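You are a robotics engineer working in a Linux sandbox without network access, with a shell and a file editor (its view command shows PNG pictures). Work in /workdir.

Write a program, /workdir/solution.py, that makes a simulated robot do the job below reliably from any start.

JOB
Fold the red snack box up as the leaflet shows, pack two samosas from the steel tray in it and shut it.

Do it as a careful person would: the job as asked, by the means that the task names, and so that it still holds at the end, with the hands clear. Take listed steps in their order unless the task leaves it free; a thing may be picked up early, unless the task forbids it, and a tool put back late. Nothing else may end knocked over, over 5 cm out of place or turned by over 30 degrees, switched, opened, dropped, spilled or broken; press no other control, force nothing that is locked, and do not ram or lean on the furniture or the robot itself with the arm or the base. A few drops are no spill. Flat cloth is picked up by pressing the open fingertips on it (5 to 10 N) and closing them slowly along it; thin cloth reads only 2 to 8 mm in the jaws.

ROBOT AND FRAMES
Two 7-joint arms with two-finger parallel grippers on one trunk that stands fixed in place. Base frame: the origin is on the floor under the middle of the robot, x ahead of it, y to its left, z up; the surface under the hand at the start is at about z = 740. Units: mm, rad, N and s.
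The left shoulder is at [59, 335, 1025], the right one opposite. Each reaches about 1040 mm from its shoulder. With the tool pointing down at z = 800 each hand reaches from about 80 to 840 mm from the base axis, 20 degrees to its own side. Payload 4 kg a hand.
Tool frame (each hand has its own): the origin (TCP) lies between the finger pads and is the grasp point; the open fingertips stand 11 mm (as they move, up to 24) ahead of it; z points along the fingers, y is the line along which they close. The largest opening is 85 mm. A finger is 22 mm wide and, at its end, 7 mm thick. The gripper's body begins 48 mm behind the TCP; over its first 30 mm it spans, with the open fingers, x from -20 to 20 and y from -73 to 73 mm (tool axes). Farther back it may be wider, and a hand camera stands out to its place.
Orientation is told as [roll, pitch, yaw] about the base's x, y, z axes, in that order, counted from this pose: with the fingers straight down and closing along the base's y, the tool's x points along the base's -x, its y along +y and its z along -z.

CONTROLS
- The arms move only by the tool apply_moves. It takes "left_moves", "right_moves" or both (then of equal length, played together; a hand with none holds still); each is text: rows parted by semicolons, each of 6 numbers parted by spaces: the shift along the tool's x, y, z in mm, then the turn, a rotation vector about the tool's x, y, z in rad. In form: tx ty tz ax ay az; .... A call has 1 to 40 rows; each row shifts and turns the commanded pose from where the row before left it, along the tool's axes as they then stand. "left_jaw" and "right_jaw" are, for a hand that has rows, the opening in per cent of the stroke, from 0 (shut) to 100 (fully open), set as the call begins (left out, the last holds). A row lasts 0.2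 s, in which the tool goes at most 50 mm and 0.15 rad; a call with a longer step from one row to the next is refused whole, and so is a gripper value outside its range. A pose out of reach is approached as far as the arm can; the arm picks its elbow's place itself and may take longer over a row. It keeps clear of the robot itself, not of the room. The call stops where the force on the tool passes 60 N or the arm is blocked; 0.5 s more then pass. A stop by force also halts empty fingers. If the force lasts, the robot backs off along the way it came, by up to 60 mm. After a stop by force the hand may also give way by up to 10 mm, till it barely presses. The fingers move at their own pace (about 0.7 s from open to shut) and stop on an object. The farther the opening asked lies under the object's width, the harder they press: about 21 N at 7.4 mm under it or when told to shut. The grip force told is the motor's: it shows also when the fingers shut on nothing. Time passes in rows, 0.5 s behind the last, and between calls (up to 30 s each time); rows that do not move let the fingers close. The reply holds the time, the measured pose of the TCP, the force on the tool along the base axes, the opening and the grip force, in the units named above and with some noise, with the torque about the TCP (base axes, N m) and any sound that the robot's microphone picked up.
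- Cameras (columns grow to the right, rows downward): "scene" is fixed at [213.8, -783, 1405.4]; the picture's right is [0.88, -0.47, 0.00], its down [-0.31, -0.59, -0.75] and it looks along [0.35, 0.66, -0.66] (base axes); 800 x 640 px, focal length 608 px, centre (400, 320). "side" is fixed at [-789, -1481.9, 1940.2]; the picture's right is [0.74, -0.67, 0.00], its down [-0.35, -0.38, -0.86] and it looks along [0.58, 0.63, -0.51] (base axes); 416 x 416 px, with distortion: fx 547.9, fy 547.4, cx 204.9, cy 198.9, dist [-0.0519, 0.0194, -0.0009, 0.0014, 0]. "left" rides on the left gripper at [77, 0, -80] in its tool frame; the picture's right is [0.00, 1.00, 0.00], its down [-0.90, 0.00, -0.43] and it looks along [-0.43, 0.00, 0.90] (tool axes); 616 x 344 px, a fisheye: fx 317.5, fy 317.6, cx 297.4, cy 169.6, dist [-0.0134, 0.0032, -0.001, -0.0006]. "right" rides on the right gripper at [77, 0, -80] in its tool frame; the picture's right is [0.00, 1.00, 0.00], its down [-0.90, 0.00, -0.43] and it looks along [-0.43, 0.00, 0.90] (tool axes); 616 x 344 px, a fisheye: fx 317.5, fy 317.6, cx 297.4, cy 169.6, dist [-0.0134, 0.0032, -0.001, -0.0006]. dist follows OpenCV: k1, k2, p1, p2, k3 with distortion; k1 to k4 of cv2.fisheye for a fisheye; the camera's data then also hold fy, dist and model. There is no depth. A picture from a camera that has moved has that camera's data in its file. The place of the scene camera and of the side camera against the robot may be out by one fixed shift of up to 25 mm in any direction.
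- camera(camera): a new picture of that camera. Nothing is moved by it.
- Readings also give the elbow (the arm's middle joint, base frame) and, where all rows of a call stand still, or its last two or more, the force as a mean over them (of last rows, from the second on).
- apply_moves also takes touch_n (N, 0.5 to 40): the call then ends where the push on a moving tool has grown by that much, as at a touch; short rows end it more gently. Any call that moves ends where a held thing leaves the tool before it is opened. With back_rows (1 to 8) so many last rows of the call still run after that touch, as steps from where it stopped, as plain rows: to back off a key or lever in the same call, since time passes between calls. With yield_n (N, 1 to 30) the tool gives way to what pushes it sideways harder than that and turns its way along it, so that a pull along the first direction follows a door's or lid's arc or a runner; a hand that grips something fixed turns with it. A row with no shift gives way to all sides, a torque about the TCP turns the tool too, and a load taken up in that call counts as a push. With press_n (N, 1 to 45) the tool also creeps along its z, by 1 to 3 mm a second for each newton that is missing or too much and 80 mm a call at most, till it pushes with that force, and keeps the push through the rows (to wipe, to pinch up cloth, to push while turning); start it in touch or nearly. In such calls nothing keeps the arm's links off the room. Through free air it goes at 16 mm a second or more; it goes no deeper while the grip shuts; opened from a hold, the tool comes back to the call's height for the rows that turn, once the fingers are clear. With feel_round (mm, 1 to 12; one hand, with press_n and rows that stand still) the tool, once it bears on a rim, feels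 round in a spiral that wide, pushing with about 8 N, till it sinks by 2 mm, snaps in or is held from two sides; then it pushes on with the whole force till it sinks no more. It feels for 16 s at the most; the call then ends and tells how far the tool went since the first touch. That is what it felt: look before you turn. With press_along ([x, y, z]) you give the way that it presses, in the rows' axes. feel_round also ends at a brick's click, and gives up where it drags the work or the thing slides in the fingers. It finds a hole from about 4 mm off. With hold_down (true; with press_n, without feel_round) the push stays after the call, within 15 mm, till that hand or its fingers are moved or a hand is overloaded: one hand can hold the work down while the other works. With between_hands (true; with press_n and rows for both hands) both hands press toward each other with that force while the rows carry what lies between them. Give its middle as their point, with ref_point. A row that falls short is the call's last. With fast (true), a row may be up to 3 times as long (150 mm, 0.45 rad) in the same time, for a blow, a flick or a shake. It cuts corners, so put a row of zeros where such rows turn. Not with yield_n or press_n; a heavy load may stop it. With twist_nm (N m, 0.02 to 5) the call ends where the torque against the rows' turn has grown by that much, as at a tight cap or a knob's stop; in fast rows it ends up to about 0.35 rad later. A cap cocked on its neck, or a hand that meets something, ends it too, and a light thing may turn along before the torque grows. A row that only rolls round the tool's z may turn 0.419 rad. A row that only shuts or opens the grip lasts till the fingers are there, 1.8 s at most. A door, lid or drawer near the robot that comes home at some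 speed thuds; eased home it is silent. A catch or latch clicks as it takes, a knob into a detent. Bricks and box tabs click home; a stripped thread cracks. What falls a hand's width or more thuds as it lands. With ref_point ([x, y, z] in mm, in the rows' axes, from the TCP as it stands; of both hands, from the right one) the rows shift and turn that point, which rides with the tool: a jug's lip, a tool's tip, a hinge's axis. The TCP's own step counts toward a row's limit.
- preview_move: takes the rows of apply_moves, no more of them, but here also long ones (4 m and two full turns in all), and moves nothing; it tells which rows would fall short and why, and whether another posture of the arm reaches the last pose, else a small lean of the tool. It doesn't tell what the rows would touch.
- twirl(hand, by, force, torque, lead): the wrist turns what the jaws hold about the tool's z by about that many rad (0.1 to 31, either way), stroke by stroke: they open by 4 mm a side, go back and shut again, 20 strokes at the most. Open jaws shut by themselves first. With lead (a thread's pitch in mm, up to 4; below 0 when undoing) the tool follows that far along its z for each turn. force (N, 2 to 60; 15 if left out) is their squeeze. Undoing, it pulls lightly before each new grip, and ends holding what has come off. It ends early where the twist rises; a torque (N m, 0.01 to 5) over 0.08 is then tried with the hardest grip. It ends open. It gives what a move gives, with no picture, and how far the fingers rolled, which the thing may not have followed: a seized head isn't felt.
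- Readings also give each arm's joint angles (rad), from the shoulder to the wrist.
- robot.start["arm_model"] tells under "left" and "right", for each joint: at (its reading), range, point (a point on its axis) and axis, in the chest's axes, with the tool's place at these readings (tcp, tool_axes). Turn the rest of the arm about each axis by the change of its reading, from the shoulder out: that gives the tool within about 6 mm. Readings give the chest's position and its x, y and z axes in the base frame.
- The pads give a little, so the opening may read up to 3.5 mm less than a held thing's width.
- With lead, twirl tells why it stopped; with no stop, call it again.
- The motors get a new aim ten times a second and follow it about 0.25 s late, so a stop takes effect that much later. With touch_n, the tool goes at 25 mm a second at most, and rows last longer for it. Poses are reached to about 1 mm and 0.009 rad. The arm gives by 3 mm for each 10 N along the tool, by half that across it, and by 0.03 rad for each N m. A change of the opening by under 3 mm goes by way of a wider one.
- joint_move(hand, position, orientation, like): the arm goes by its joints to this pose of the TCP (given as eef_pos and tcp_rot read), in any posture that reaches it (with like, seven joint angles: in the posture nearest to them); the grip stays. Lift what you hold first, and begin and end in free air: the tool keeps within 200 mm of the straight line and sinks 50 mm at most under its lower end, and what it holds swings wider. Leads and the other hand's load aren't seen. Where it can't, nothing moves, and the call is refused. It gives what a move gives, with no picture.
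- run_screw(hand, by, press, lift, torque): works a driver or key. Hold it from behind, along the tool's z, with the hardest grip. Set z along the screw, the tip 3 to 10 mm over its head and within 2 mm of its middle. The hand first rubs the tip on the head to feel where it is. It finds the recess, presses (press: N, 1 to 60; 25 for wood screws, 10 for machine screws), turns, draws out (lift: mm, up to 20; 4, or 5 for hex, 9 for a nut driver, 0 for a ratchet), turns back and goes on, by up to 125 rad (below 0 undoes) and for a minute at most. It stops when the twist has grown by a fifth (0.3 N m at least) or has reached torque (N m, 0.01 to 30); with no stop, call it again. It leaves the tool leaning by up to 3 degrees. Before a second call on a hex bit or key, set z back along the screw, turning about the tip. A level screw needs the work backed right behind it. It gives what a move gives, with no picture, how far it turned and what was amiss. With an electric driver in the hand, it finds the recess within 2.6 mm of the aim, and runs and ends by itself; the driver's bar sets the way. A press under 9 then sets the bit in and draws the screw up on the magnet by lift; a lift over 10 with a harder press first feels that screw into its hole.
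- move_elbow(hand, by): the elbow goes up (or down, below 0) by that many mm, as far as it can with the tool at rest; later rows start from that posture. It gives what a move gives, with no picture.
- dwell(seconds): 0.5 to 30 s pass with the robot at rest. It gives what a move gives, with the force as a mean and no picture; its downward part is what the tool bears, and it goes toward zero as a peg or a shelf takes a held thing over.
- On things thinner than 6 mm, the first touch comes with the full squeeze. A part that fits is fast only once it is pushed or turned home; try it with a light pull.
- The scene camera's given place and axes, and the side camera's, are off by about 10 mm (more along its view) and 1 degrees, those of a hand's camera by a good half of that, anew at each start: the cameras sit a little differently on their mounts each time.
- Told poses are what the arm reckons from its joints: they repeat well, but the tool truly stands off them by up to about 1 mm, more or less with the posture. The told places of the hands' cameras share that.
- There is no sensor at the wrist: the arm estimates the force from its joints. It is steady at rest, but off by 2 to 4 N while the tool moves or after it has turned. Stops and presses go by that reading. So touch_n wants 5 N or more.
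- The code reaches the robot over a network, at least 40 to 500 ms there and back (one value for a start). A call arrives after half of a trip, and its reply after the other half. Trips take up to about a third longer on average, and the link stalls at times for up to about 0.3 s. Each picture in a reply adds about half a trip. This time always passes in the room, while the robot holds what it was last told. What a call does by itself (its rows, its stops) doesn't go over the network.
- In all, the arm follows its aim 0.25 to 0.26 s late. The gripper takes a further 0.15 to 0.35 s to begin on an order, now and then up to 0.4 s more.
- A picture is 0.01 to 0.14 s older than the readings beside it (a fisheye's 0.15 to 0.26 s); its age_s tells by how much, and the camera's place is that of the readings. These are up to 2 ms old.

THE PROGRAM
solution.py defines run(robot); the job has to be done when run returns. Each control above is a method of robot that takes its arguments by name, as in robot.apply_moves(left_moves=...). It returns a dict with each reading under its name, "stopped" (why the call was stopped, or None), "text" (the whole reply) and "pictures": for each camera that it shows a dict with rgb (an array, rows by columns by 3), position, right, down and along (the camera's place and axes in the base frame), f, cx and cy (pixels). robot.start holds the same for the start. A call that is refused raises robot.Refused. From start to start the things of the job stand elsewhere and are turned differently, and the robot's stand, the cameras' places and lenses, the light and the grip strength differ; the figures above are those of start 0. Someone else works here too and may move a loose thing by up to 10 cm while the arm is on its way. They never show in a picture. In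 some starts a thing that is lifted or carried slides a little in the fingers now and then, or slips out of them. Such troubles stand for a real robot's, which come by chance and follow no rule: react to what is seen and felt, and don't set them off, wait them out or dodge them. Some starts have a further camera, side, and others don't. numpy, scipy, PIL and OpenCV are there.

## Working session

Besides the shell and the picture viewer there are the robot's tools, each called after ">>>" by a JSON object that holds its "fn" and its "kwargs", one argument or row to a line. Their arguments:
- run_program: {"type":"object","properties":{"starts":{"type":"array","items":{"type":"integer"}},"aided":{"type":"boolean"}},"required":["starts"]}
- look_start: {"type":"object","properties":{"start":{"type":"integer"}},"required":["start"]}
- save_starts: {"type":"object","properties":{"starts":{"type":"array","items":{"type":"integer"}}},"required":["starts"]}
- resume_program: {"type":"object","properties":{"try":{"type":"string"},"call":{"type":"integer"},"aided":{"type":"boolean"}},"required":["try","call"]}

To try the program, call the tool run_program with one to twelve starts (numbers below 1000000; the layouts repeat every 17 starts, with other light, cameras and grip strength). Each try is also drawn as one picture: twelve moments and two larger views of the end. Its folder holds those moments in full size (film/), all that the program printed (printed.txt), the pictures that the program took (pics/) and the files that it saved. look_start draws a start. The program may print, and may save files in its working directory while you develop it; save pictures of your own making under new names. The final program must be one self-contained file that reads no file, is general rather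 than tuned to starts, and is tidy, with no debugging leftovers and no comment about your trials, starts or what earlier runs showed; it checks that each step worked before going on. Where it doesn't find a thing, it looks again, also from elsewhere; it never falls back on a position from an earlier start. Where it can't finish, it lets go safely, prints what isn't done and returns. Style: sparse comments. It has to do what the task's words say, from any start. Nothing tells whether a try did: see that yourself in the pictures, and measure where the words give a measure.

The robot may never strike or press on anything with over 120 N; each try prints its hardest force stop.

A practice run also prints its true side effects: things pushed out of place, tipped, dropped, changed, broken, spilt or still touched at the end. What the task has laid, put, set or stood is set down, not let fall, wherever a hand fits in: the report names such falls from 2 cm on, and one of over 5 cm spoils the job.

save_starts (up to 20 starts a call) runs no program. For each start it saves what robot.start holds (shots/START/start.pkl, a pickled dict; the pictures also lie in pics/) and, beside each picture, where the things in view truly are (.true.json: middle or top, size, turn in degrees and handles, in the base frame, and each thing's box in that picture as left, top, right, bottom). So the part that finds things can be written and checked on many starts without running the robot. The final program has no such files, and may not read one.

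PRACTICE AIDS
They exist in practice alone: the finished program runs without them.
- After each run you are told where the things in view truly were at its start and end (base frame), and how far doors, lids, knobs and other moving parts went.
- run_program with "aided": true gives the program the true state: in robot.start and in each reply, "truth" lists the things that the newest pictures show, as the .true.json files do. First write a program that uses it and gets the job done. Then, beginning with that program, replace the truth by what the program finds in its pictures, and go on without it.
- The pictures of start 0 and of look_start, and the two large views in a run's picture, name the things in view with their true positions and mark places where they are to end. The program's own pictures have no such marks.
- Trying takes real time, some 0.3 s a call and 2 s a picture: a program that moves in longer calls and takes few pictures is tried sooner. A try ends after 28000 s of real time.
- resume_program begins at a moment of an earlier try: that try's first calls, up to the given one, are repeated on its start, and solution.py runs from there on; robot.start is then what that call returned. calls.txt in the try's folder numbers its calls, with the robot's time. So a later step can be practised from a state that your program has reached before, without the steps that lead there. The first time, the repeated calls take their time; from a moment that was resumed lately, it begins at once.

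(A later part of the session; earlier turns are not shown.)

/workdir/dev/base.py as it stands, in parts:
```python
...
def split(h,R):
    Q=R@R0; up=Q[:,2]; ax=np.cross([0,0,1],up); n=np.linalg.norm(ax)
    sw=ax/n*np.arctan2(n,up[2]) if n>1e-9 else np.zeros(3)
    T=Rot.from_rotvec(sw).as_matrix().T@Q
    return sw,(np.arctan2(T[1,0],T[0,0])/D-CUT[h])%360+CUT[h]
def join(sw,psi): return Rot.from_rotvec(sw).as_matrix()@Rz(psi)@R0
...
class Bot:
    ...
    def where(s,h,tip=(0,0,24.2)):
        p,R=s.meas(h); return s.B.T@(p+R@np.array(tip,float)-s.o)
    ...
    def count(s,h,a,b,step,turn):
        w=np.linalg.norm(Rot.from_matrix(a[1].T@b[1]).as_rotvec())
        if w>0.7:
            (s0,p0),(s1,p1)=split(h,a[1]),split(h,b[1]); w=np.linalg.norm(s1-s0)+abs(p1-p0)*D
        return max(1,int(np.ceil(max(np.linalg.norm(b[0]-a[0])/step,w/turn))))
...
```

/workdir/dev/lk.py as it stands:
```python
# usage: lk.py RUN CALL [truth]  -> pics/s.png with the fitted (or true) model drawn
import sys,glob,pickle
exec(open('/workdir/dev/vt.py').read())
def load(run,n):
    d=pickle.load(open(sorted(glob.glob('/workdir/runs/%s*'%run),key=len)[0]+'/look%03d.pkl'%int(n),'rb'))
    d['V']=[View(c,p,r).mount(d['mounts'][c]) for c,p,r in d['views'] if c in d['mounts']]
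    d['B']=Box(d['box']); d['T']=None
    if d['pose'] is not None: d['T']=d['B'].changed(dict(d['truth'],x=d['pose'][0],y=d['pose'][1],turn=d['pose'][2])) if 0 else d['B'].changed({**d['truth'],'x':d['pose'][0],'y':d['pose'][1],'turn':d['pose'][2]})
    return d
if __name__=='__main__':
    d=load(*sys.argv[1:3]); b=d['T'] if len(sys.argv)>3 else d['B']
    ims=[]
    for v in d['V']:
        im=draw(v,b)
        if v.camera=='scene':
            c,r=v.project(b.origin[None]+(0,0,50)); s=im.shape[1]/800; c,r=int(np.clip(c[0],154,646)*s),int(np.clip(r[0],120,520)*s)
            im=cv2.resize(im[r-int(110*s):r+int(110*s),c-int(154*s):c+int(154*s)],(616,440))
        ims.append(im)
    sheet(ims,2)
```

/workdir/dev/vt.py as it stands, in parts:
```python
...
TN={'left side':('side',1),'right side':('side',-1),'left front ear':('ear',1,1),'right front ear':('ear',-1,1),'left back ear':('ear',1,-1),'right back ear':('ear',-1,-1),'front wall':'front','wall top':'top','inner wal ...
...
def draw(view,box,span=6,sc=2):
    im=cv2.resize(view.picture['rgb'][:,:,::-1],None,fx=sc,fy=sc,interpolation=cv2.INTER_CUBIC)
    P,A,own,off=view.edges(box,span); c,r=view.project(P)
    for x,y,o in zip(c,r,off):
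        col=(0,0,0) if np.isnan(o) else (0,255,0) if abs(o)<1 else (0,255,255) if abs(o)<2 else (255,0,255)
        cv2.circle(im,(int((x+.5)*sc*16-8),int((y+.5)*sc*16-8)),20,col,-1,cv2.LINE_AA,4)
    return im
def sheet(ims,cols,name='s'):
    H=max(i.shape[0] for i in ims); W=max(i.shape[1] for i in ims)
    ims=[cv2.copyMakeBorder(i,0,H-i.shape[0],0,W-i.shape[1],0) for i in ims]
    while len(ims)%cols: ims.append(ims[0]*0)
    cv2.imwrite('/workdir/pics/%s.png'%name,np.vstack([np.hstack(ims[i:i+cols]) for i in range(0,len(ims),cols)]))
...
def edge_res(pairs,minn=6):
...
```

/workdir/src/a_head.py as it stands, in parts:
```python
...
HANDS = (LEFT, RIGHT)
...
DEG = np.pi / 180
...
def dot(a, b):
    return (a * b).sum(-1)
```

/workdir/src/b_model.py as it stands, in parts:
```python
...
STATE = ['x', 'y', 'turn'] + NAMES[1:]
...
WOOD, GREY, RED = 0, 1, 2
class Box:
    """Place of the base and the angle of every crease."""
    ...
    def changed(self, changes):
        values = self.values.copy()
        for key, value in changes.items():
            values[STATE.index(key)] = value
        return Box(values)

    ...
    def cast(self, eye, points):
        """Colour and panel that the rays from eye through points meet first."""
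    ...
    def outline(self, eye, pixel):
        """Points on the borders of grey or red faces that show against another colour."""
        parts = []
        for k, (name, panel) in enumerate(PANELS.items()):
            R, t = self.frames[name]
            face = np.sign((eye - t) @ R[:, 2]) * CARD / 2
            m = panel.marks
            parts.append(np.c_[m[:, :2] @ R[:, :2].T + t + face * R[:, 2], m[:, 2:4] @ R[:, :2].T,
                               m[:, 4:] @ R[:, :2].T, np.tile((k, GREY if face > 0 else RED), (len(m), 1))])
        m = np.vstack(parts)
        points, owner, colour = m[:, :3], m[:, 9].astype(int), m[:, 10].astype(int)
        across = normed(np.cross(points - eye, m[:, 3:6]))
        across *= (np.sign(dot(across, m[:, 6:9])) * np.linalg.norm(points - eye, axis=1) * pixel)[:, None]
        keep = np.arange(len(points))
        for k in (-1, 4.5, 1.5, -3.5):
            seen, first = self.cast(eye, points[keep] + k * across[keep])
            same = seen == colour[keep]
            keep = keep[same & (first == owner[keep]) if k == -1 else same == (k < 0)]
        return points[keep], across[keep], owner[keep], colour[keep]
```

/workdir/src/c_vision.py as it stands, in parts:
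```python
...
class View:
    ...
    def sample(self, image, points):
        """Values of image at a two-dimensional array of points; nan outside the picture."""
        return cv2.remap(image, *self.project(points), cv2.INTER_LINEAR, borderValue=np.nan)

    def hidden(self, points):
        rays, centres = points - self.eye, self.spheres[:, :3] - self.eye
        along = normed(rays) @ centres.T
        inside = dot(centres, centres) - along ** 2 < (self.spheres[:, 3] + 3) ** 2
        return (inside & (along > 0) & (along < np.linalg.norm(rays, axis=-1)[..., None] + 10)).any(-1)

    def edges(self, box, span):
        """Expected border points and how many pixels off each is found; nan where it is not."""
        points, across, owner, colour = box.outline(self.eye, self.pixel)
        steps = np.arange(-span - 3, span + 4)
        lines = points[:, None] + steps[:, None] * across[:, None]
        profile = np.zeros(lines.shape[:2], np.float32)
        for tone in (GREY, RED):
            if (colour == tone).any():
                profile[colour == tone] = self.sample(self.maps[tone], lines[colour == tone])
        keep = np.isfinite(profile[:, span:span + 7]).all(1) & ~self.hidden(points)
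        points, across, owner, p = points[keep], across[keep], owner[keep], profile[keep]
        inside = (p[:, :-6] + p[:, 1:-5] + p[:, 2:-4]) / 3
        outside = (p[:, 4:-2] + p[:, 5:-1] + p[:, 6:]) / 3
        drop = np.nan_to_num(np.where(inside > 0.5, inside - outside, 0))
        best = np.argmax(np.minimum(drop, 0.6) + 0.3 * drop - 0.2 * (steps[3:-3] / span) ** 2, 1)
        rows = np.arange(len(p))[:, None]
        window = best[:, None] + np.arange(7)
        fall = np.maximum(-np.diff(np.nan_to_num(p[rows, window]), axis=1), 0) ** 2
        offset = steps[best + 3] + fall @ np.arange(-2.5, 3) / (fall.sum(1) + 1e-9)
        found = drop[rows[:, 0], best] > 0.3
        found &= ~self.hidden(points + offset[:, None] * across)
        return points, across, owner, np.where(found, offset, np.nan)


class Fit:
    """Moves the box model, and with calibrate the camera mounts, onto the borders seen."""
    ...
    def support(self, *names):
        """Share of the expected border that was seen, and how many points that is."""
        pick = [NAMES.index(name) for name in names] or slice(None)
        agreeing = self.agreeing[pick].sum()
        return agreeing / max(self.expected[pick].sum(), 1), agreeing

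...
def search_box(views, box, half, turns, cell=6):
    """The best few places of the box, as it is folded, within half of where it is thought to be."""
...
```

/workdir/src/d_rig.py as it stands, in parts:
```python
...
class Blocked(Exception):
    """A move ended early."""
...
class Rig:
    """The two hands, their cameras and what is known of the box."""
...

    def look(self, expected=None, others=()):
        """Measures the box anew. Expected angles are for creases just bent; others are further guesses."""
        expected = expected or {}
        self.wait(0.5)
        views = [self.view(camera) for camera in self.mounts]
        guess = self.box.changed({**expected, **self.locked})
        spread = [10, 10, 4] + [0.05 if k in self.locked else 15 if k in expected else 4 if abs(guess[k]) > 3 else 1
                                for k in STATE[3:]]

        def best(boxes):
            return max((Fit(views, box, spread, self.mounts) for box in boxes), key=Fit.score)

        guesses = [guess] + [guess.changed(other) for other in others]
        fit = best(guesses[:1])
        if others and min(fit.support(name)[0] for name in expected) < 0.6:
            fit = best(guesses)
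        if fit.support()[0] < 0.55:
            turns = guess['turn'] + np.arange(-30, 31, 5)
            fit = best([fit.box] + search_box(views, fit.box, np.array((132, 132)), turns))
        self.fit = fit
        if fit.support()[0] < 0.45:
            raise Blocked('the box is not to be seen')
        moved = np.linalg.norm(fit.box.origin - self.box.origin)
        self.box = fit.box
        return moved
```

```bash
cd /workdir && cat > dev/re.py.txt <<'E'
E
rm dev/re.py.txt; cat > dev/relook.py <<'E'
# relook.py RUNS... : re-run Rig.look offline on stored looks
import sys,os
exec(open('/workdir/dev/lk.py').read().split("if __name__")[0]); exec(open('/workdir/src/d_rig.py').read())
SH=dict(zip(TN.values(),'Sf Sn Eff Efn Ebf Ebn F T I B Lid Wf Wn Tk'.split()))
LOCK={name: 89.5 for name in (('side', 1), ('side', -1), ('ear', 1, 1), ('ear', -1, 1), 'front')}; LOCK.update(top=85,inner=95)
class Off(Rig):
    def __init__(s,d,cams):
        s.mounts={c:m for c,m in d['mounts'].items() if c in cams}; s.V={v.camera:v for v in d['V']}; s.box=Box(d['before']); s.fit=None
        s.locked=LOCK if s.box['top']>70 and s.box['inner']>80 and 'top' not in (d['expected'] or {}) else {}
    def wait(s,t): pass
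    def view(s,c): return s.V[c]
def relook(run,n,cams=HANDS):
    d=load(run,n)
    if 'before' not in d: return
    r=Off(d,cams); t=time.time()
    try: r.look(d['expected'],d['others']); s=''
    except Blocked: s='BLOCKED'
    b=r.box if not s else r.fit.box
    bad=' '.join('%s=%.0f(%.0f)'%(SH[k],b[k],v) for k,v in d['truth'].items() if abs(b[k]-v)>5)
    ex=' '.join('%s:%.1f/%d s%.1f'%(SH[k],*r.fit.support(k),r.fit.sigma[k]) for k in (d['expected'] or {}) if k not in LOCK or len(d['expected'])<4)
    print(run[-3:],n,(b.values[:3]-d['pose']).round(1),bad,'|',ex,'| %.2f/%d'%r.fit.support(),s,'%.0fs'%(time.time()-t))
if __name__=='__main__':
    for run in sys.argv[1:]:
        for f in sorted(glob.glob('/workdir/runs/%s/look*.pkl'%run)): relook(run,int(f[-7:-4]))
E
python3 dev/relook.py 056_start14 | tail -36
```

```text
t14 38 [ 0.9 -0.4  0.1]  |  | 0.96/258  0s
t14 50 [ 0.9 -0.4 -0. ]  |  | 0.97/436  0s
t14 56 [ 0.6 -0.6 -0.1]  |  | 0.96/256  0s
t14 68 [ 0.6 -0.6  0.1]  |  | 0.97/427  0s
t14 79 [-0.1 -0.7  0.1]  |  | 0.94/192  0s
t14 93 [-0.  -0.5  0.1]  | Sn:1.0/13 s0.9 | 0.95/337  0s
t14 103 [ 0.1 -0.1  0. ]  |  | 0.75/117  0s
t14 117 [ 1.  -0.7 -0.1]  | Sf:1.0/29 s0.7 | 0.92/265  0s
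t14 127 [-0.4 -0.6  0.1]  |  | 0.66/124  0s
t14 135 [ 0.7 -0.5 -0.1]  | Ebf:0.8/29 s1.4 | 0.90/272  0s
t14 140 [-0.5  0.3  0.1]  |  | 0.83/178  0s
t14 148 [ 0.4 -0.6  0.1]  | Ebn:0.5/18 s1.1 | 0.89/284  0s
t14 159 [1.8 0.2 0.5]  |  | 0.62/116  0s
t14 167 [ 1.1 -0.8 -0. ]  | Eff:0.7/29 s1.0 | 0.79/196  0s
t14 172 [ 0.9 -1.   0.1]  |  | 0.84/168  0s
t14 180 [ 1.3 -0.5 -0.3]  | Efn:0.2/3 s2.2 | 0.80/189  0s
t14 185 [ 0.8 -0.4  0.1]  |  | 0.84/191  0s
t14 199 [ 0.6  1.5 -0.1] I=32(37) | F:1.0/11 s1.5 T:0.0/0 s9.5 I:0.6/34 s8.3 | 0.82/172  1s
t14 227 [ 0.  -0.5  0. ] T=92(82) | F:1.0/32 s0.6 T:1.0/47 s10.0 I:1.0/39 s8.8 | 0.95/487  0s
t14 261 [-0.  -0.6  0.2] I=93(86) | F:1.0/32 s0.6 T:1.0/46 s10.3 I:1.0/39 s8.9 | 0.95/488  0s
t14 285 [ 1.4  0.2 -0.1] I=95(89) T=85(91) | B:1.0/26 s1.2 Lid:0.6/3 s1.3 | 0.84/180  0s
t14 295 [ 0.3  0.1 -0.2] I=95(89) T=85(90) | B:0.9/7 s0.7 Lid:0.7/34 s0.9 | 0.87/159  1s
t14 304 [-0.1  0.8  0.1] I=95(89) T=85(90) |  | 0.86/166  0s
t14 317 [ 0.9  0.4 -0.1] I=95(89) T=85(90) | Wf:0.9/29 s1.6 | 0.82/147  0s
t14 321 [ 1.   0.4 -0.2] I=95(89) T=85(90) |  | 0.81/143  0s
t14 334 [ 2.4  0.7 -0.5] I=95(89) T=85(90) | Wn:1.0/19 s2.6 | 0.89/168  0s
t14 346 [ 2.4  0.2 -0.8] I=95(89) T=85(90) Wn=86(92) | Wn:0.4/12 s3.7 | 0.72/133  0s
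t14 358 [ 1.7  0.5 -0.4] I=95(89) T=85(90) | Wf:0.9/51 s1.3 | 0.85/158  0s
t14 367 [ 1.2  0.3 -0.2] I=95(89) T=85(90) |  | 0.83/200  0s
t14 382 [ 0.5 -0.2 -0.1] I=95(89) T=85(90) | Tk:1.0/52 s1.0 B:0.9/26 s1.6 Lid:0.8/3 s1.8 | 0.91/421  0s
t14 426 [ 0.4 -0.3 -0. ] I=95(89) T=85(90) |  | 0.91/433  0s
t14 435 [-0.4 -1.  -0.1] I=95(89) T=85(90) | B:1.0/2 s0.8 Lid:0.9/115 s1.0 | 0.85/208  0s
t14 449 [-0.3 -0.7 -0.1] I=95(90) | B:0.2/10 s0.7 Lid:0.5/70 s0.8 Tk:0.0/0 s15.0 | 0.64/226  1s
```

```bash
cd /workdir && cat > dev/t4.py <<'E'
exec(open('/workdir/dev/lk.py').read().split("if __name__")[0])
ims=[]
for run,n,cam,w in (('057_start1',158,0,'B'),('057_start1',158,1,'B'),('056_start14',449,0,'T'),('056_start14',449,1,'T'),('056_start14',346,1,'T'),('056_start14',199,0,'T')):
    d=load(run,n); ims.append(cv2.resize(draw(d['V'][cam],d[w]),(770,430)))
sheet(ims,2)
E
python3 dev/t4.py
```

```text
(no output)
```

View /workdir/pics/s.png

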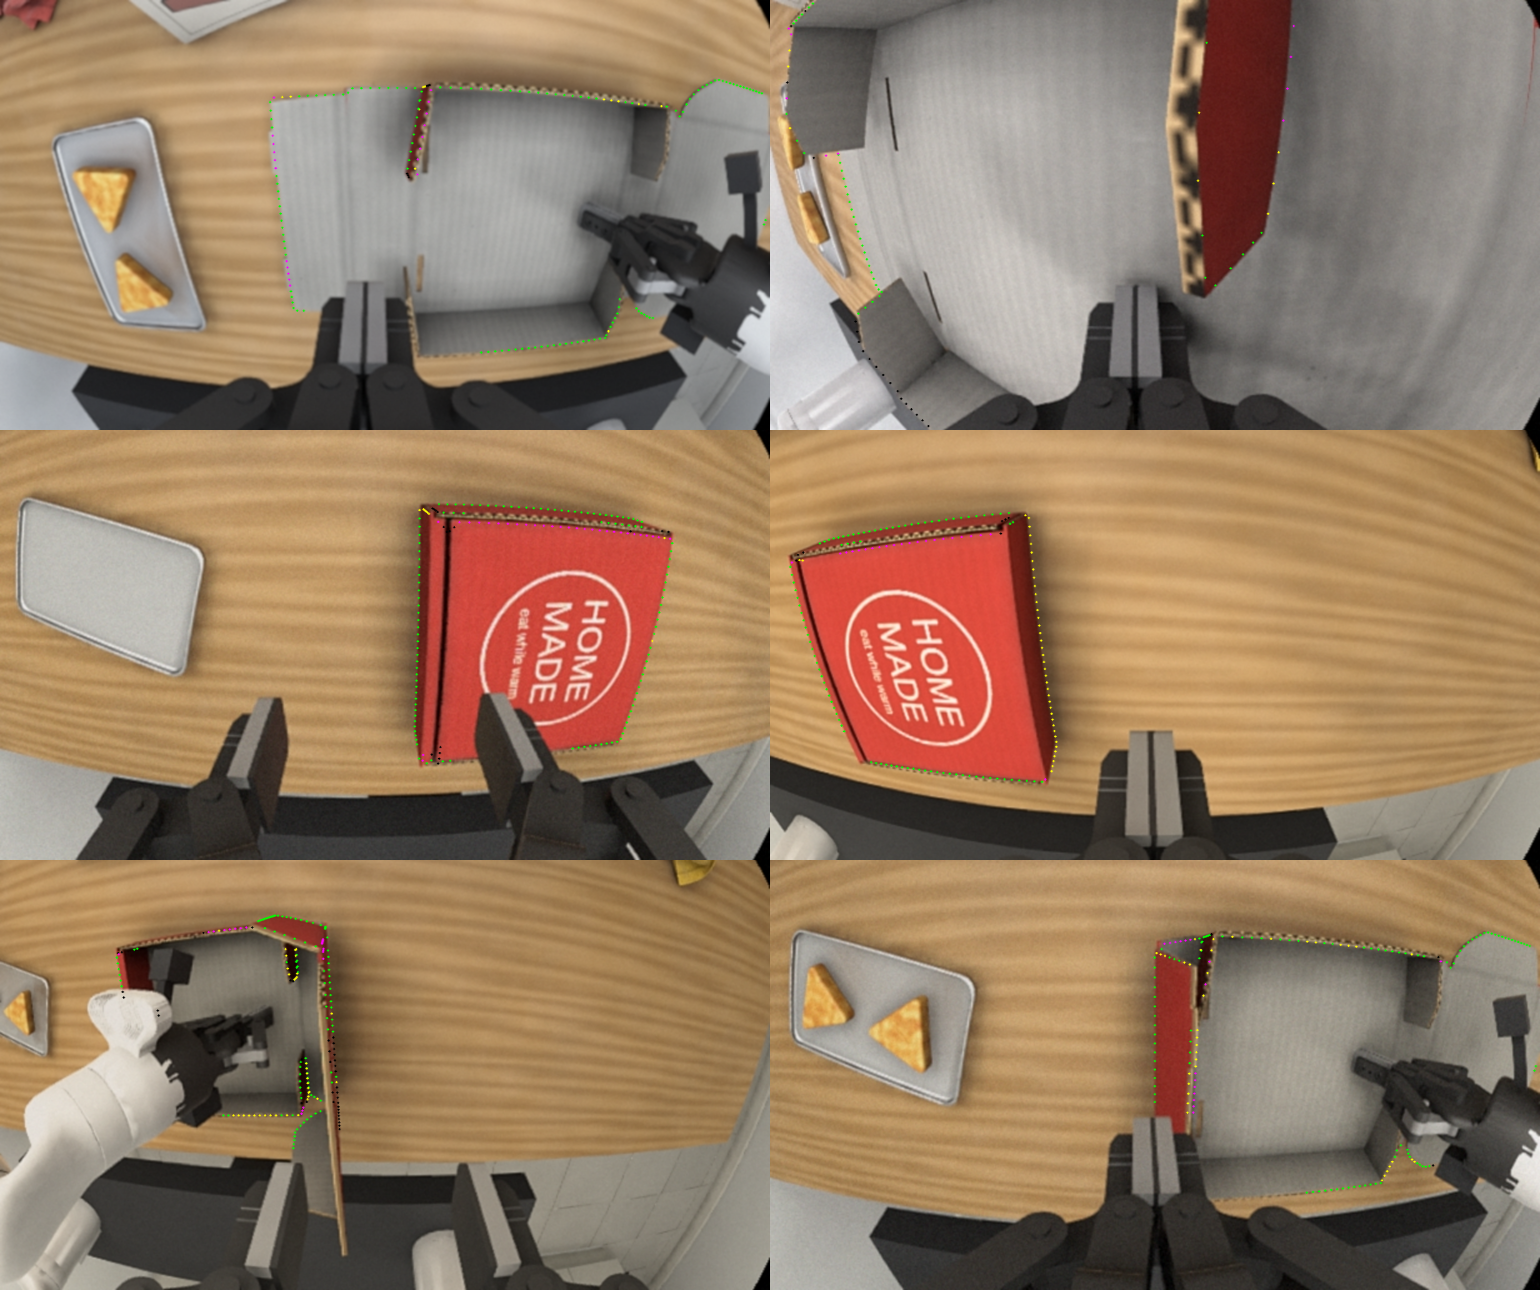

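```bash
cd /workdir && cat > dev/sub.py <<'E'
def sub(f,a,b,n=1):
    f='/workdir/'+f; s=open(f).read(); assert s.count(a)==n,(f,a,s.count(a)); open(f,'w').write(s.replace(a,b))
def cut(f,a,b,new):
    f='/workdir/'+f; s=open(f).read(); i=s.index(a); j=s.index(b,i) if b else len(s); open(f,'w').write(s[:i]+new+s[j:])
E
cat > dev/t5.py <<'E'
exec(open('/workdir/dev/relook.py').read().split("if __name__=='__main__':\n    for run")[0])
E_=[];S_=[]
for run in ('056_start14','057_start9','057_start1','057_start13'):
    d0=load(run,32); off=d0['box'][:3]-d0['pose']; e=[]
    for f in sorted(glob.glob('/workdir/runs/%s/look*.pkl'%run)):
        n=int(f[-7:-4]); d=load(run,n)
        if 'before' not in d or (run!='056_start14' and n>{'057_start9':247,'057_start1':226,'057_start13':207}[run]): continue
        r=Off(d,HANDS); r.look(d['expected'],d['others']); E_.append(r.box.values[:3]-d['pose']-off); S_.append(r.fit.support()[0])
        bad=' '.join('%s=%.0f(%.0f)'%(SH[k],r.box[k],v) for k,v in d['truth'].items() if abs(r.box[k]-v)>5 and k in (d['expected'] or {}) and k not in('top','inner'))
        if bad: print(run,n,bad)
E_=np.array(E_); print('rms',np.sqrt((E_**2).mean(0)),'max',np.abs(E_).max(0),'support',np.percentile(S_,[0,10,50]))
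E
python3 dev/t5.py; python3 - <<'E'
exec(open('/workdir/dev/sub.py').read())
sub('src/b_model.py',"        across *= (np.sign(dot(across, m[:, 6:9])) * np.linalg.norm(points - eye, axis=1) * pixel)[:, None]\n",
"        step = np.maximum(np.linalg.norm(points - eye, axis=1) * pixel, 0.8)\n        across *= (np.sign(dot(across, m[:, 6:9])) * step)[:, None]\n")
E
python3 dev/t5.py; cat > dev/t6.py <<'E'
exec(open('/workdir/dev/lk.py').read().split("if __name__")[0])
pairs=[]
for run,ns in (('056_start14',(93,117,135,148,167,180,227,261,295,317,334,358,382,426,435,449)),('057_start9',(112,247)),('057_start13',(159,207)),('057_start1',(103,130,147,226))):
    d0=load(run,32); off=d0['box'][:3]-d0['pose']
    for n in ns:
        d=load(run,n); b=Box(d['T'].values+np.r_[off,np.zeros(14)]); pairs+=[(v,b) for v in d['V'] if v.camera!='scene']
edge_res(pairs,40)
E
python3 dev/t6.py
```

```text
056_start14 346 Wn=86(92)
057_start9 72 Sn=88(0)
057_start1 158 Efn=31(80)
057_start1 169 Efn=29(82)
rms [0.96 0.89 0.32] max [2.31 3.4  0.87] support [0.5  0.71 0.84]
056_start14 180 Efn=29(78)
056_start14 334 Wn=63(68)
056_start14 346 Wn=87(92)
056_start14 449 Lid=44(93) Tk=25(87)
057_start9 72 Sn=87(0)
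057_start9 199 Efn=33(79)
057_start1 158 Efn=31(80)
057_start1 169 Efn=28(82)
057_start1 180 Efn=26(84)
rms [1.01 0.87 0.33] max [3.36 3.12 0.86] support [0.49 0.75 0.86]
('back', 0, 'g') 79 3.5 (1.0) [-17. -92.] | ('back', 1, 'g') 114 -0.5 (0.8) [  96. -119.] | ('back', 3, 'g') 60 -0.2 (0.6) [ -96. -112.] | ('flap', 0, 'r') 56 -2.7 (0.6) [   0. -313.] | ('flap', 1, 'g') 93 -0.4 (1.4) [  81. -334.] | ('flap', 2, 'g') 316 -0.3 (0.4) [  -2. -354.] | ('flap', 2, 'r') 47 1.9 (0.2) [  28. -354.] | ('flap', 3, 'g') 95 0.1 (1.3) [ -81. -334.] | ('front', 1, 'g') 48 1.2 (0.8) [ 96. 116.] | ('front', 1, 'r') 50 -0.4 (0.8) [ 96. 121.] | ('inner', 1, 'g') 63 -0.2 (1.0) [ 92. 170.] | ('inner', 2, 'g') 166 0.5 (1.6) [  4. 196.] | ('inner', 2, 'r') 220 -4.0 (1.1) [ -4. 196.] | ('inner', 3, 'r') 54 -2.2 (1.5) [-92. 172.] | ('lid', 1, 'g') 46 -0.8 (1.5) [  92. -216.] | ('lid', 1, 'r') 105 0.4 (1.8) [  92. -226.] | ('lid', 3, 'r') 67 0.3 (0.3) [ -92. -221.] | ('top', 0, 'r') 204 0.0 (0.8) [ 14. 141.] | ('top', 2, 'r') 172 -0.6 (0.5) [ 22. 147.] | (('ear', -1, -1), 1, 'g') 91 -2.0 (1.3) [-144. -106.] | (('ear', 1, -1), 0, 'r') 42 0.9 (1.7) [123. -88.] | (('ear', 1, -1), 3, 'r') 59 -2.3 (1.7) [ 114. -144.] | (('side', -1), 1, 'g') 532 0.2 (0.8) [-146.   -9.] | (('side', 1), 1, 'g') 75 -0.9 (0.7) [146.  10.] | (('wing', -1), 3, 'g') 79 -0.2 (1.2) [-127. -178.] | (('wing', -1), 4, 'g') 219 0.7 (1.3) [-133. -239.] | (('wing', -1), 5, 'g') 76 0.0 (0.6) [-112. -298.] | (('wing', 1), 1, 'g') 42 0.2 (0.9) [ 107. -152.] | (('wing', 1), 2, 'g') 44 -1.1 (0.9) [ 117. -161.] | (('wing', 1), 3, 'g') 92 -0.9 (1.2) [ 127. -178.] | (('wing', 1), 4, 'g') 349 -0.6 (1.2) [ 133. -237.] | (('wing', 1), 4, 'r') 56 -2.1 (1.3) [ 133. -233.] | (('wing', 1), 5, 'g') 84 0.0 (0.4) [ 113. -298.] | (('wing', 1), 6, 'r')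 100 -2.0 (1.1) [  92. -222.] | 
```

```bash
cd /workdir && python3 - <<'E'
exec(open('/workdir/dev/sub.py').read())
sub('src/c_vision.py','''    def edges(self, box, span):''','''    def match(self, box):
        """How well the picture's colours bear out the box, counted over a fan of rays."""
        a, b = np.meshgrid(np.arange(-54, 54, 0.8) * DEG, np.arange(-31, 31, 0.8) * DEG)
        off_axis = np.hypot(a, b)
        shrink = np.sinc(off_axis / np.pi)
        points = self.eye + 400 * np.stack([a * shrink, b * shrink, np.cos(off_axis)], -1) @ self.axes.T
        grey, red = (self.sample(self.maps[tone], points) for tone in (GREY, RED))
        shown = np.isfinite(grey) & ~self.hidden(points)
        colour = box.cast(self.eye, points[shown])[0]
        return (np.where(red[shown] > 0.5, 1, -1)[colour == RED].sum()
                + np.where(grey[shown] > 0.5, 0.5, -1)[colour == GREY].sum())

    def edges(self, box, span):''')
cut('src/d_rig.py','    def look(self','\n\n\n' if 0 else None,'''    def look(self, expected=None, others=()):
        """Measures the box anew and returns how far it has moved.

        Expected angles are for creases just bent; others are what else may have come of that.
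        """
        expected = expected or {}
        self.wait(0.5)
        views = [self.view(hand) for hand in HANDS]
        guess = self.box.changed({**expected, **self.locked})
        spread = [10, 10, 4] + [0.05 if k in self.locked else 15 if k in expected else 4 if abs(guess[k]) > 3 else 1
                                for k in STATE[3:]]

        def match(box):
            return sum(view.match(box) for view in views)

        fit = Fit(views, guess, spread, self.mounts)
        if others:
            place = dict(zip(STATE[:3], fit.box.values))
            rivals = [self.box] + [guess.changed(other) for other in others]
            rival = Fit(views, max(rivals + [box.changed(place) for box in rivals], key=match), spread, self.mounts)
            if match(rival.box) > match(fit.box) + 25:
                fit = rival
        if fit.support()[0] < 0.6:
            places = search_box(views, fit.box, np.array((132, 132)), guess['turn'] + np.arange(-30, 31, 5))
            fit = max([fit] + [Fit(views, box, spread, self.mounts) for box in places], key=Fit.score)
        self.fit = fit
        if fit.support()[0] < 0.45:
            raise Blocked('the box is not to be seen')
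        moved = np.linalg.norm(fit.box.origin - self.box.origin)
        self.box = fit.box
        return moved


''')
E
cat > dev/t7.py <<'E'
exec(open('/workdir/dev/relook.py').read().split("if __name__=='__main__':\n    for run")[0])
for run in ('056_start14','057_start9','057_start1','057_start13'):
    for f in sorted(glob.glob('/workdir/runs/%s/look*.pkl'%run)):
        n=int(f[-7:-4]); d=load(run,n)
        if not d.get('others'): continue
        r=Off(d,HANDS); t=time.time(); r.look(d['expected'],d['others']); t=time.time()-t; V=[r.V[h] for h in HANDS]; m=lambda b:sum(v.match(b) for v in V)
        bad=' '.join('%s=%.0f(%.0f)'%(SH[k],r.box[k],v) for k,v in d['truth'].items() if abs(r.box[k]-v)>5 and k in (d['expected'] or {}) and k not in('top','inner'))
        m0=m(r.box); print(run[-2:],n,SH[list(d['expected'])[-1]],bad,[int(m(r.box.changed(o))-m0) for o in d['others']][:5],end=' | ')
    print('%.1f'%t)
E
python3 dev/t7.py; python3 dev/t5.py
```

```text
14 93 Sn  [-57, -75, -84, -59, -56] | 14 117 Sf  [-672, -644, -524, -296, -457] | 14 135 Ebf  [-135, -114, -136, -145, -100] | 14 148 Ebn  [-109, -91, -84, -60, -86] | 14 167 Eff  [-134, -103, -93, -81, -108] | 14 180 Efn  [-25, -4, 0, -5, -78] | 14 199 I  [-1294, -1221, -756, -1043, -822] | 14 227 I  [-1248, -1013, -1017, -792] | 14 261 I  [-1276, -1053, -1036, -794] | 14 285 Lid  [-1056, -924, -831, -557, -908] | 14 295 Lid  [-2191, -2129, -2096, -1862, -2183] | 14 317 Wf  [-76, -75, -59, -45] | 14 334 Wn Wn=63(68) [-13, -8, -4, -14] | 14 346 Wn  [-3, 0, -11] | 14 358 Wf  [-90, -51, -176] | 14 382 Lid  [-801, -445, -141] | 14 449 Tk  [-4068, -4154, -3645, -3889, -3284] | 0.7
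t9 72 Sn Sn=87(0) [-37, -19, -2, 0, -26] | t9 112 Sn  [-56, -43, -24, -9, -51] | t9 136 Sf  [-582, -552, -429, -229, -423] | t9 154 Ebf  [-132, -111, -112, -112, -117] | t9 167 Ebn  [-66, -53, -46, -38, -79] | t9 186 Eff  [-122, -106, -83, -75, -113] | t9 199 Efn  [-17, 2, 8, 0, -88] | t9 218 I  [-1496, -1433, -941, -1247, -1004] | t9 247 I  [-1265, -1030, -1034, -851] | 0.5
t1 81 Sn  [-81, -75, -84, -61, -54] | t1 103 Sf  [-612, -592, -473, -261, -424] | t1 119 Ebf  [-120, -108, -134, -138, -96] | t1 130 Ebn  [-101, -87, -76, -58, -76] | t1 147 Eff  [-102, -82, -72, -58, -83] | t1 158 Efn  [-22, -4, 2, -2, -98] | t1 169 Efn  [-21, -2, 1, -3, -100] | t1 180 Efn  [-21, -2, -3, -8, -95] | t1 197 I  [-1410, -1347, -896, -1172, -967] | t1 226 I  [-1190, -995, -995, -823] | 0.5
13 72 Sn  [-44, -66, -66, -52, -50] | 13 96 Sf  [-541, -516, -402, -215, -370] | 13 114 Ebf  [-88, -88, -109, -110, -96] | 13 127 Ebn  [-38, -33, -39, -38, -56] | 13 146 Eff  [-83, -60, -44, -53, -93] | 13 159 Efn  [-15, -2, -6, -10, -64] | 13 178 I  [-1286, -1221, -797, -1037, -806] | 13 207 I  [-1119, -899, -854, -683] | 0.5
056_start14 334 Wn=63(68)
057_start9 72 Sn=87(0)
rms [1.   0.87 0.32] max [3.36 3.12 0.81] support [0.5  0.74 0.86]
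```

```bash
cd /workdir && ls && wc -l src/*.py && cat src/a_head.py src/b_model.py
```

```text
__pycache__
dev
mk.py
mk.sh
pics
runs
shots
solution.py
src
start0
   52 src/a_head.py
  128 src/b_model.py
  244 src/c_vision.py
  250 src/d_rig.py
  307 src/e_steps.py
  292 src/f_job.py
 1273 total
"""Fold the snack box as its leaflet shows, pack two samosas and shut the lid.

Box frame: origin in the middle of the base, u across the box (away from the robot),
v towards the front wall, h up from the table. Lengths in mm, angles in degrees.
"""
from contextlib import suppress

import cv2
import numpy as np
from scipy.spatial.transform import Rotation

LEFT, RIGHT = 'left', 'right'
HANDS = (LEFT, RIGHT)
TABLE = 740.0
DEG = np.pi / 180
DOWN = np.diag([-1.0, 1.0, -1.0])


class Failed(Exception):
    """A step could not be done."""


def rot(axis, angle):
    x, y, z = axis
    k = np.array([[0, -z, y], [z, 0, -x], [-y, x, 0]])
    return np.eye(3) + np.sin(angle * DEG) * k + (1 - np.cos(angle * DEG)) * k @ k


def rx(angle):
    return rot((1, 0, 0), angle)


def ry(angle):
    return rot((0, 1, 0), angle)


def rz(angle):
    return rot((0, 0, 1), angle)


def unit(angle):
    return np.array([np.cos(angle * DEG), np.sin(angle * DEG)])


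def normed(v):
    return v / (np.linalg.norm(v, axis=-1, keepdims=True) + 1e-12)


def dot(a, b):
    return (a * b).sum(-1)


# ---------------------------------------------------------------- the box

CARD = 3.0
WALL = 49.0
SIDE_U, EAR_V, END_V, WING_U, LID = 96.5, 88.3, 91.6, 92.1, 172.6
TOP = 6.8


def strip(v0, w0, v1, w1):
    return [(-w0, v0), (w0, v0), (w1, v1), (-w1, v1)]


def blank():
    """Panels as name: (parent, a point of the crease, its axis, outline in the flat blank)."""
    front, back = END_V + WALL, -END_V - WALL
    panels = {
        'base': (None, (0, 0), (0, 0), strip(-END_V, SIDE_U, END_V, SIDE_U)),
        'front': ('base', (0, END_V), (1, 0), strip(END_V, 96.5, front, 96.5)),
        'top': ('front', (0, front), (1, 0), strip(front, 92.3, front + TOP, 92.3)),
        'inner': ('top', (0, front + TOP), (1, 0), strip(front + TOP, 92.3, 195.6, 92.3)),
        'back': ('base', (0, -END_V), (-1, 0), strip(-END_V, 96.5, back, 96.5)),
        'lid': ('back', (0, back), (-1, 0), strip(back, WING_U, back - LID, WING_U)),
        'flap': ('lid', (0, back - LID), (-1, 0), strip(back - LID, 86.6, -353.8, 76.6)),
    }
    side = [(SIDE_U, -EAR_V), (145.5, -EAR_V), (145.5, EAR_V), (SIDE_U, EAR_V)]
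    wing = [(WING_U + d, back - s) for s, d in
            ((5, 0), (8, 9), (15, 20), (26, 29), (49, 41), (149, 41), (166, 0))]
    for s in (1, -1):
        panels['side', s] = ('base', (s * SIDE_U, 0), (0, -s), np.multiply(side, (s, 1)))
        panels['wing', s] = ('lid', (s * WING_U, 0), (0, -s), np.multiply(wing, (s, 1)))
        for e, end in ((1, 149), (-1, 143.7)):
            ear = [(99.5, EAR_V), (143.7, EAR_V), (143.7, end - 19), (133, end), (99.5, end)]
            panels['ear', s, e] = (('side', s), (0, e * EAR_V), (e, 0), np.multiply(ear, (s, e)))
    return panels


class Panel:
    def __init__(self, parent, point, axis, outline):
        self.parent = parent
        self.point, self.axis = np.r_[point, 0.0], np.r_[axis, 0.0]
        corners = np.array(outline, float)
        edges = np.roll(corners, -1, 0) - corners
        out = normed(edges[:, ::-1] * (1, -1))
        self.out = out * np.sign(dot(corners - corners.mean(0), out))[:, None]
        self.reach = dot(corners, self.out)
        marks = []
        for corner, edge, out in zip(corners, edges, self.out):
            n = max(1, int(np.linalg.norm(edge) / 6))
            marks += [np.r_[corner + edge * (k + 0.5) / n, normed(edge), out] for k in range(n)]
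        self.marks = np.array(marks)


PANELS = {name: Panel(*spec) for name, spec in blank().items()}
NAMES = list(PANELS)
STATE = ['x', 'y', 'turn'] + NAMES[1:]
CARRIES = np.eye(len(NAMES), dtype=bool)
for child, name in enumerate(NAMES[1:], 1):
    CARRIES[:, child] |= CARRIES[:, NAMES.index(PANELS[name].parent)]
WOOD, GREY, RED = 0, 1, 2


class Box:
    """Place of the base and the angle of every crease."""

    def __init__(self, values):
        self.values = np.array(values, float)
        self.origin = np.r_[self.values[:2], TABLE]
        self.axes = rz(self.values[2])
        frames = {'base': (self.axes, self.origin + (0, 0, CARD / 2))}
        for name in NAMES[1:]:
            panel = PANELS[name]
            R, t = frames[panel.parent]
            Q = R @ rot(panel.axis, self[name])
            frames[name] = Q, t + (R - Q) @ panel.point
        self.frames = frames

    def __getitem__(self, key):
        return self.values[STATE.index(key)]

    def changed(self, changes):
        values = self.values.copy()
        for key, value in changes.items():
            values[STATE.index(key)] = value
        return Box(values)

    def world(self, point):
        return self.origin + np.asarray(point, float) @ self.axes.T

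    def local(self, point):
        return (np.asarray(point, float) - self.origin) @ self.axes

    def cast(self, eye, points):
        """Colour and panel that the rays from eye through points meet first."""
        depth = np.full(len(points), np.inf)
        colour, owner = np.full(len(points), WOOD), np.full(len(points), -1)
        for k, (name, panel) in enumerate(PANELS.items()):
            R, t = self.frames[name]
            o, d = (eye - t) @ R, (points - eye) @ R
            face = np.sign(o[2]) * CARD / 2
            for w, tone in ((face, GREY if face > 0 else RED), (-face, WOOD)):
                s = (w - o[2]) / (d[:, 2] + 1e-9)
                hit = ((o[:2] + s[:, None] * d[:, :2]) @ panel.out.T < panel.reach + 0.01).all(1)
                hit &= (s > 0) & (s < depth)
                depth[hit], colour[hit], owner[hit] = s[hit], tone, k
        return colour, owner

    def outline(self, eye, pixel):
        """Points on the borders of grey or red faces that show against another colour."""
        parts = []
        for k, (name, panel) in enumerate(PANELS.items()):
            R, t = self.frames[name]
            face = np.sign((eye - t) @ R[:, 2]) * CARD / 2
            m = panel.marks
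            parts.append(np.c_[m[:, :2] @ R[:, :2].T + t + face * R[:, 2], m[:, 2:4] @ R[:, :2].T,
                               m[:, 4:] @ R[:, :2].T, np.tile((k, GREY if face > 0 else RED), (len(m), 1))])
        m = np.vstack(parts)
        points, owner, colour = m[:, :3], m[:, 9].astype(int), m[:, 10].astype(int)
        across = normed(np.cross(points - eye, m[:, 3:6]))
        step = np.maximum(np.linalg.norm(points - eye, axis=1) * pixel, 0.8)
        across *= (np.sign(dot(across, m[:, 6:9])) * step)[:, None]
        keep = np.arange(len(points))
        for k in (-1, 4.5, 1.5, -3.5):
            seen, first = self.cast(eye, points[keep] + k * across[keep])
            same = seen == colour[keep]
            keep = keep[same & (first == owner[keep]) if k == -1 else same == (k < 0)]
        return points[keep], across[keep], owner[keep], colour[keep]
```

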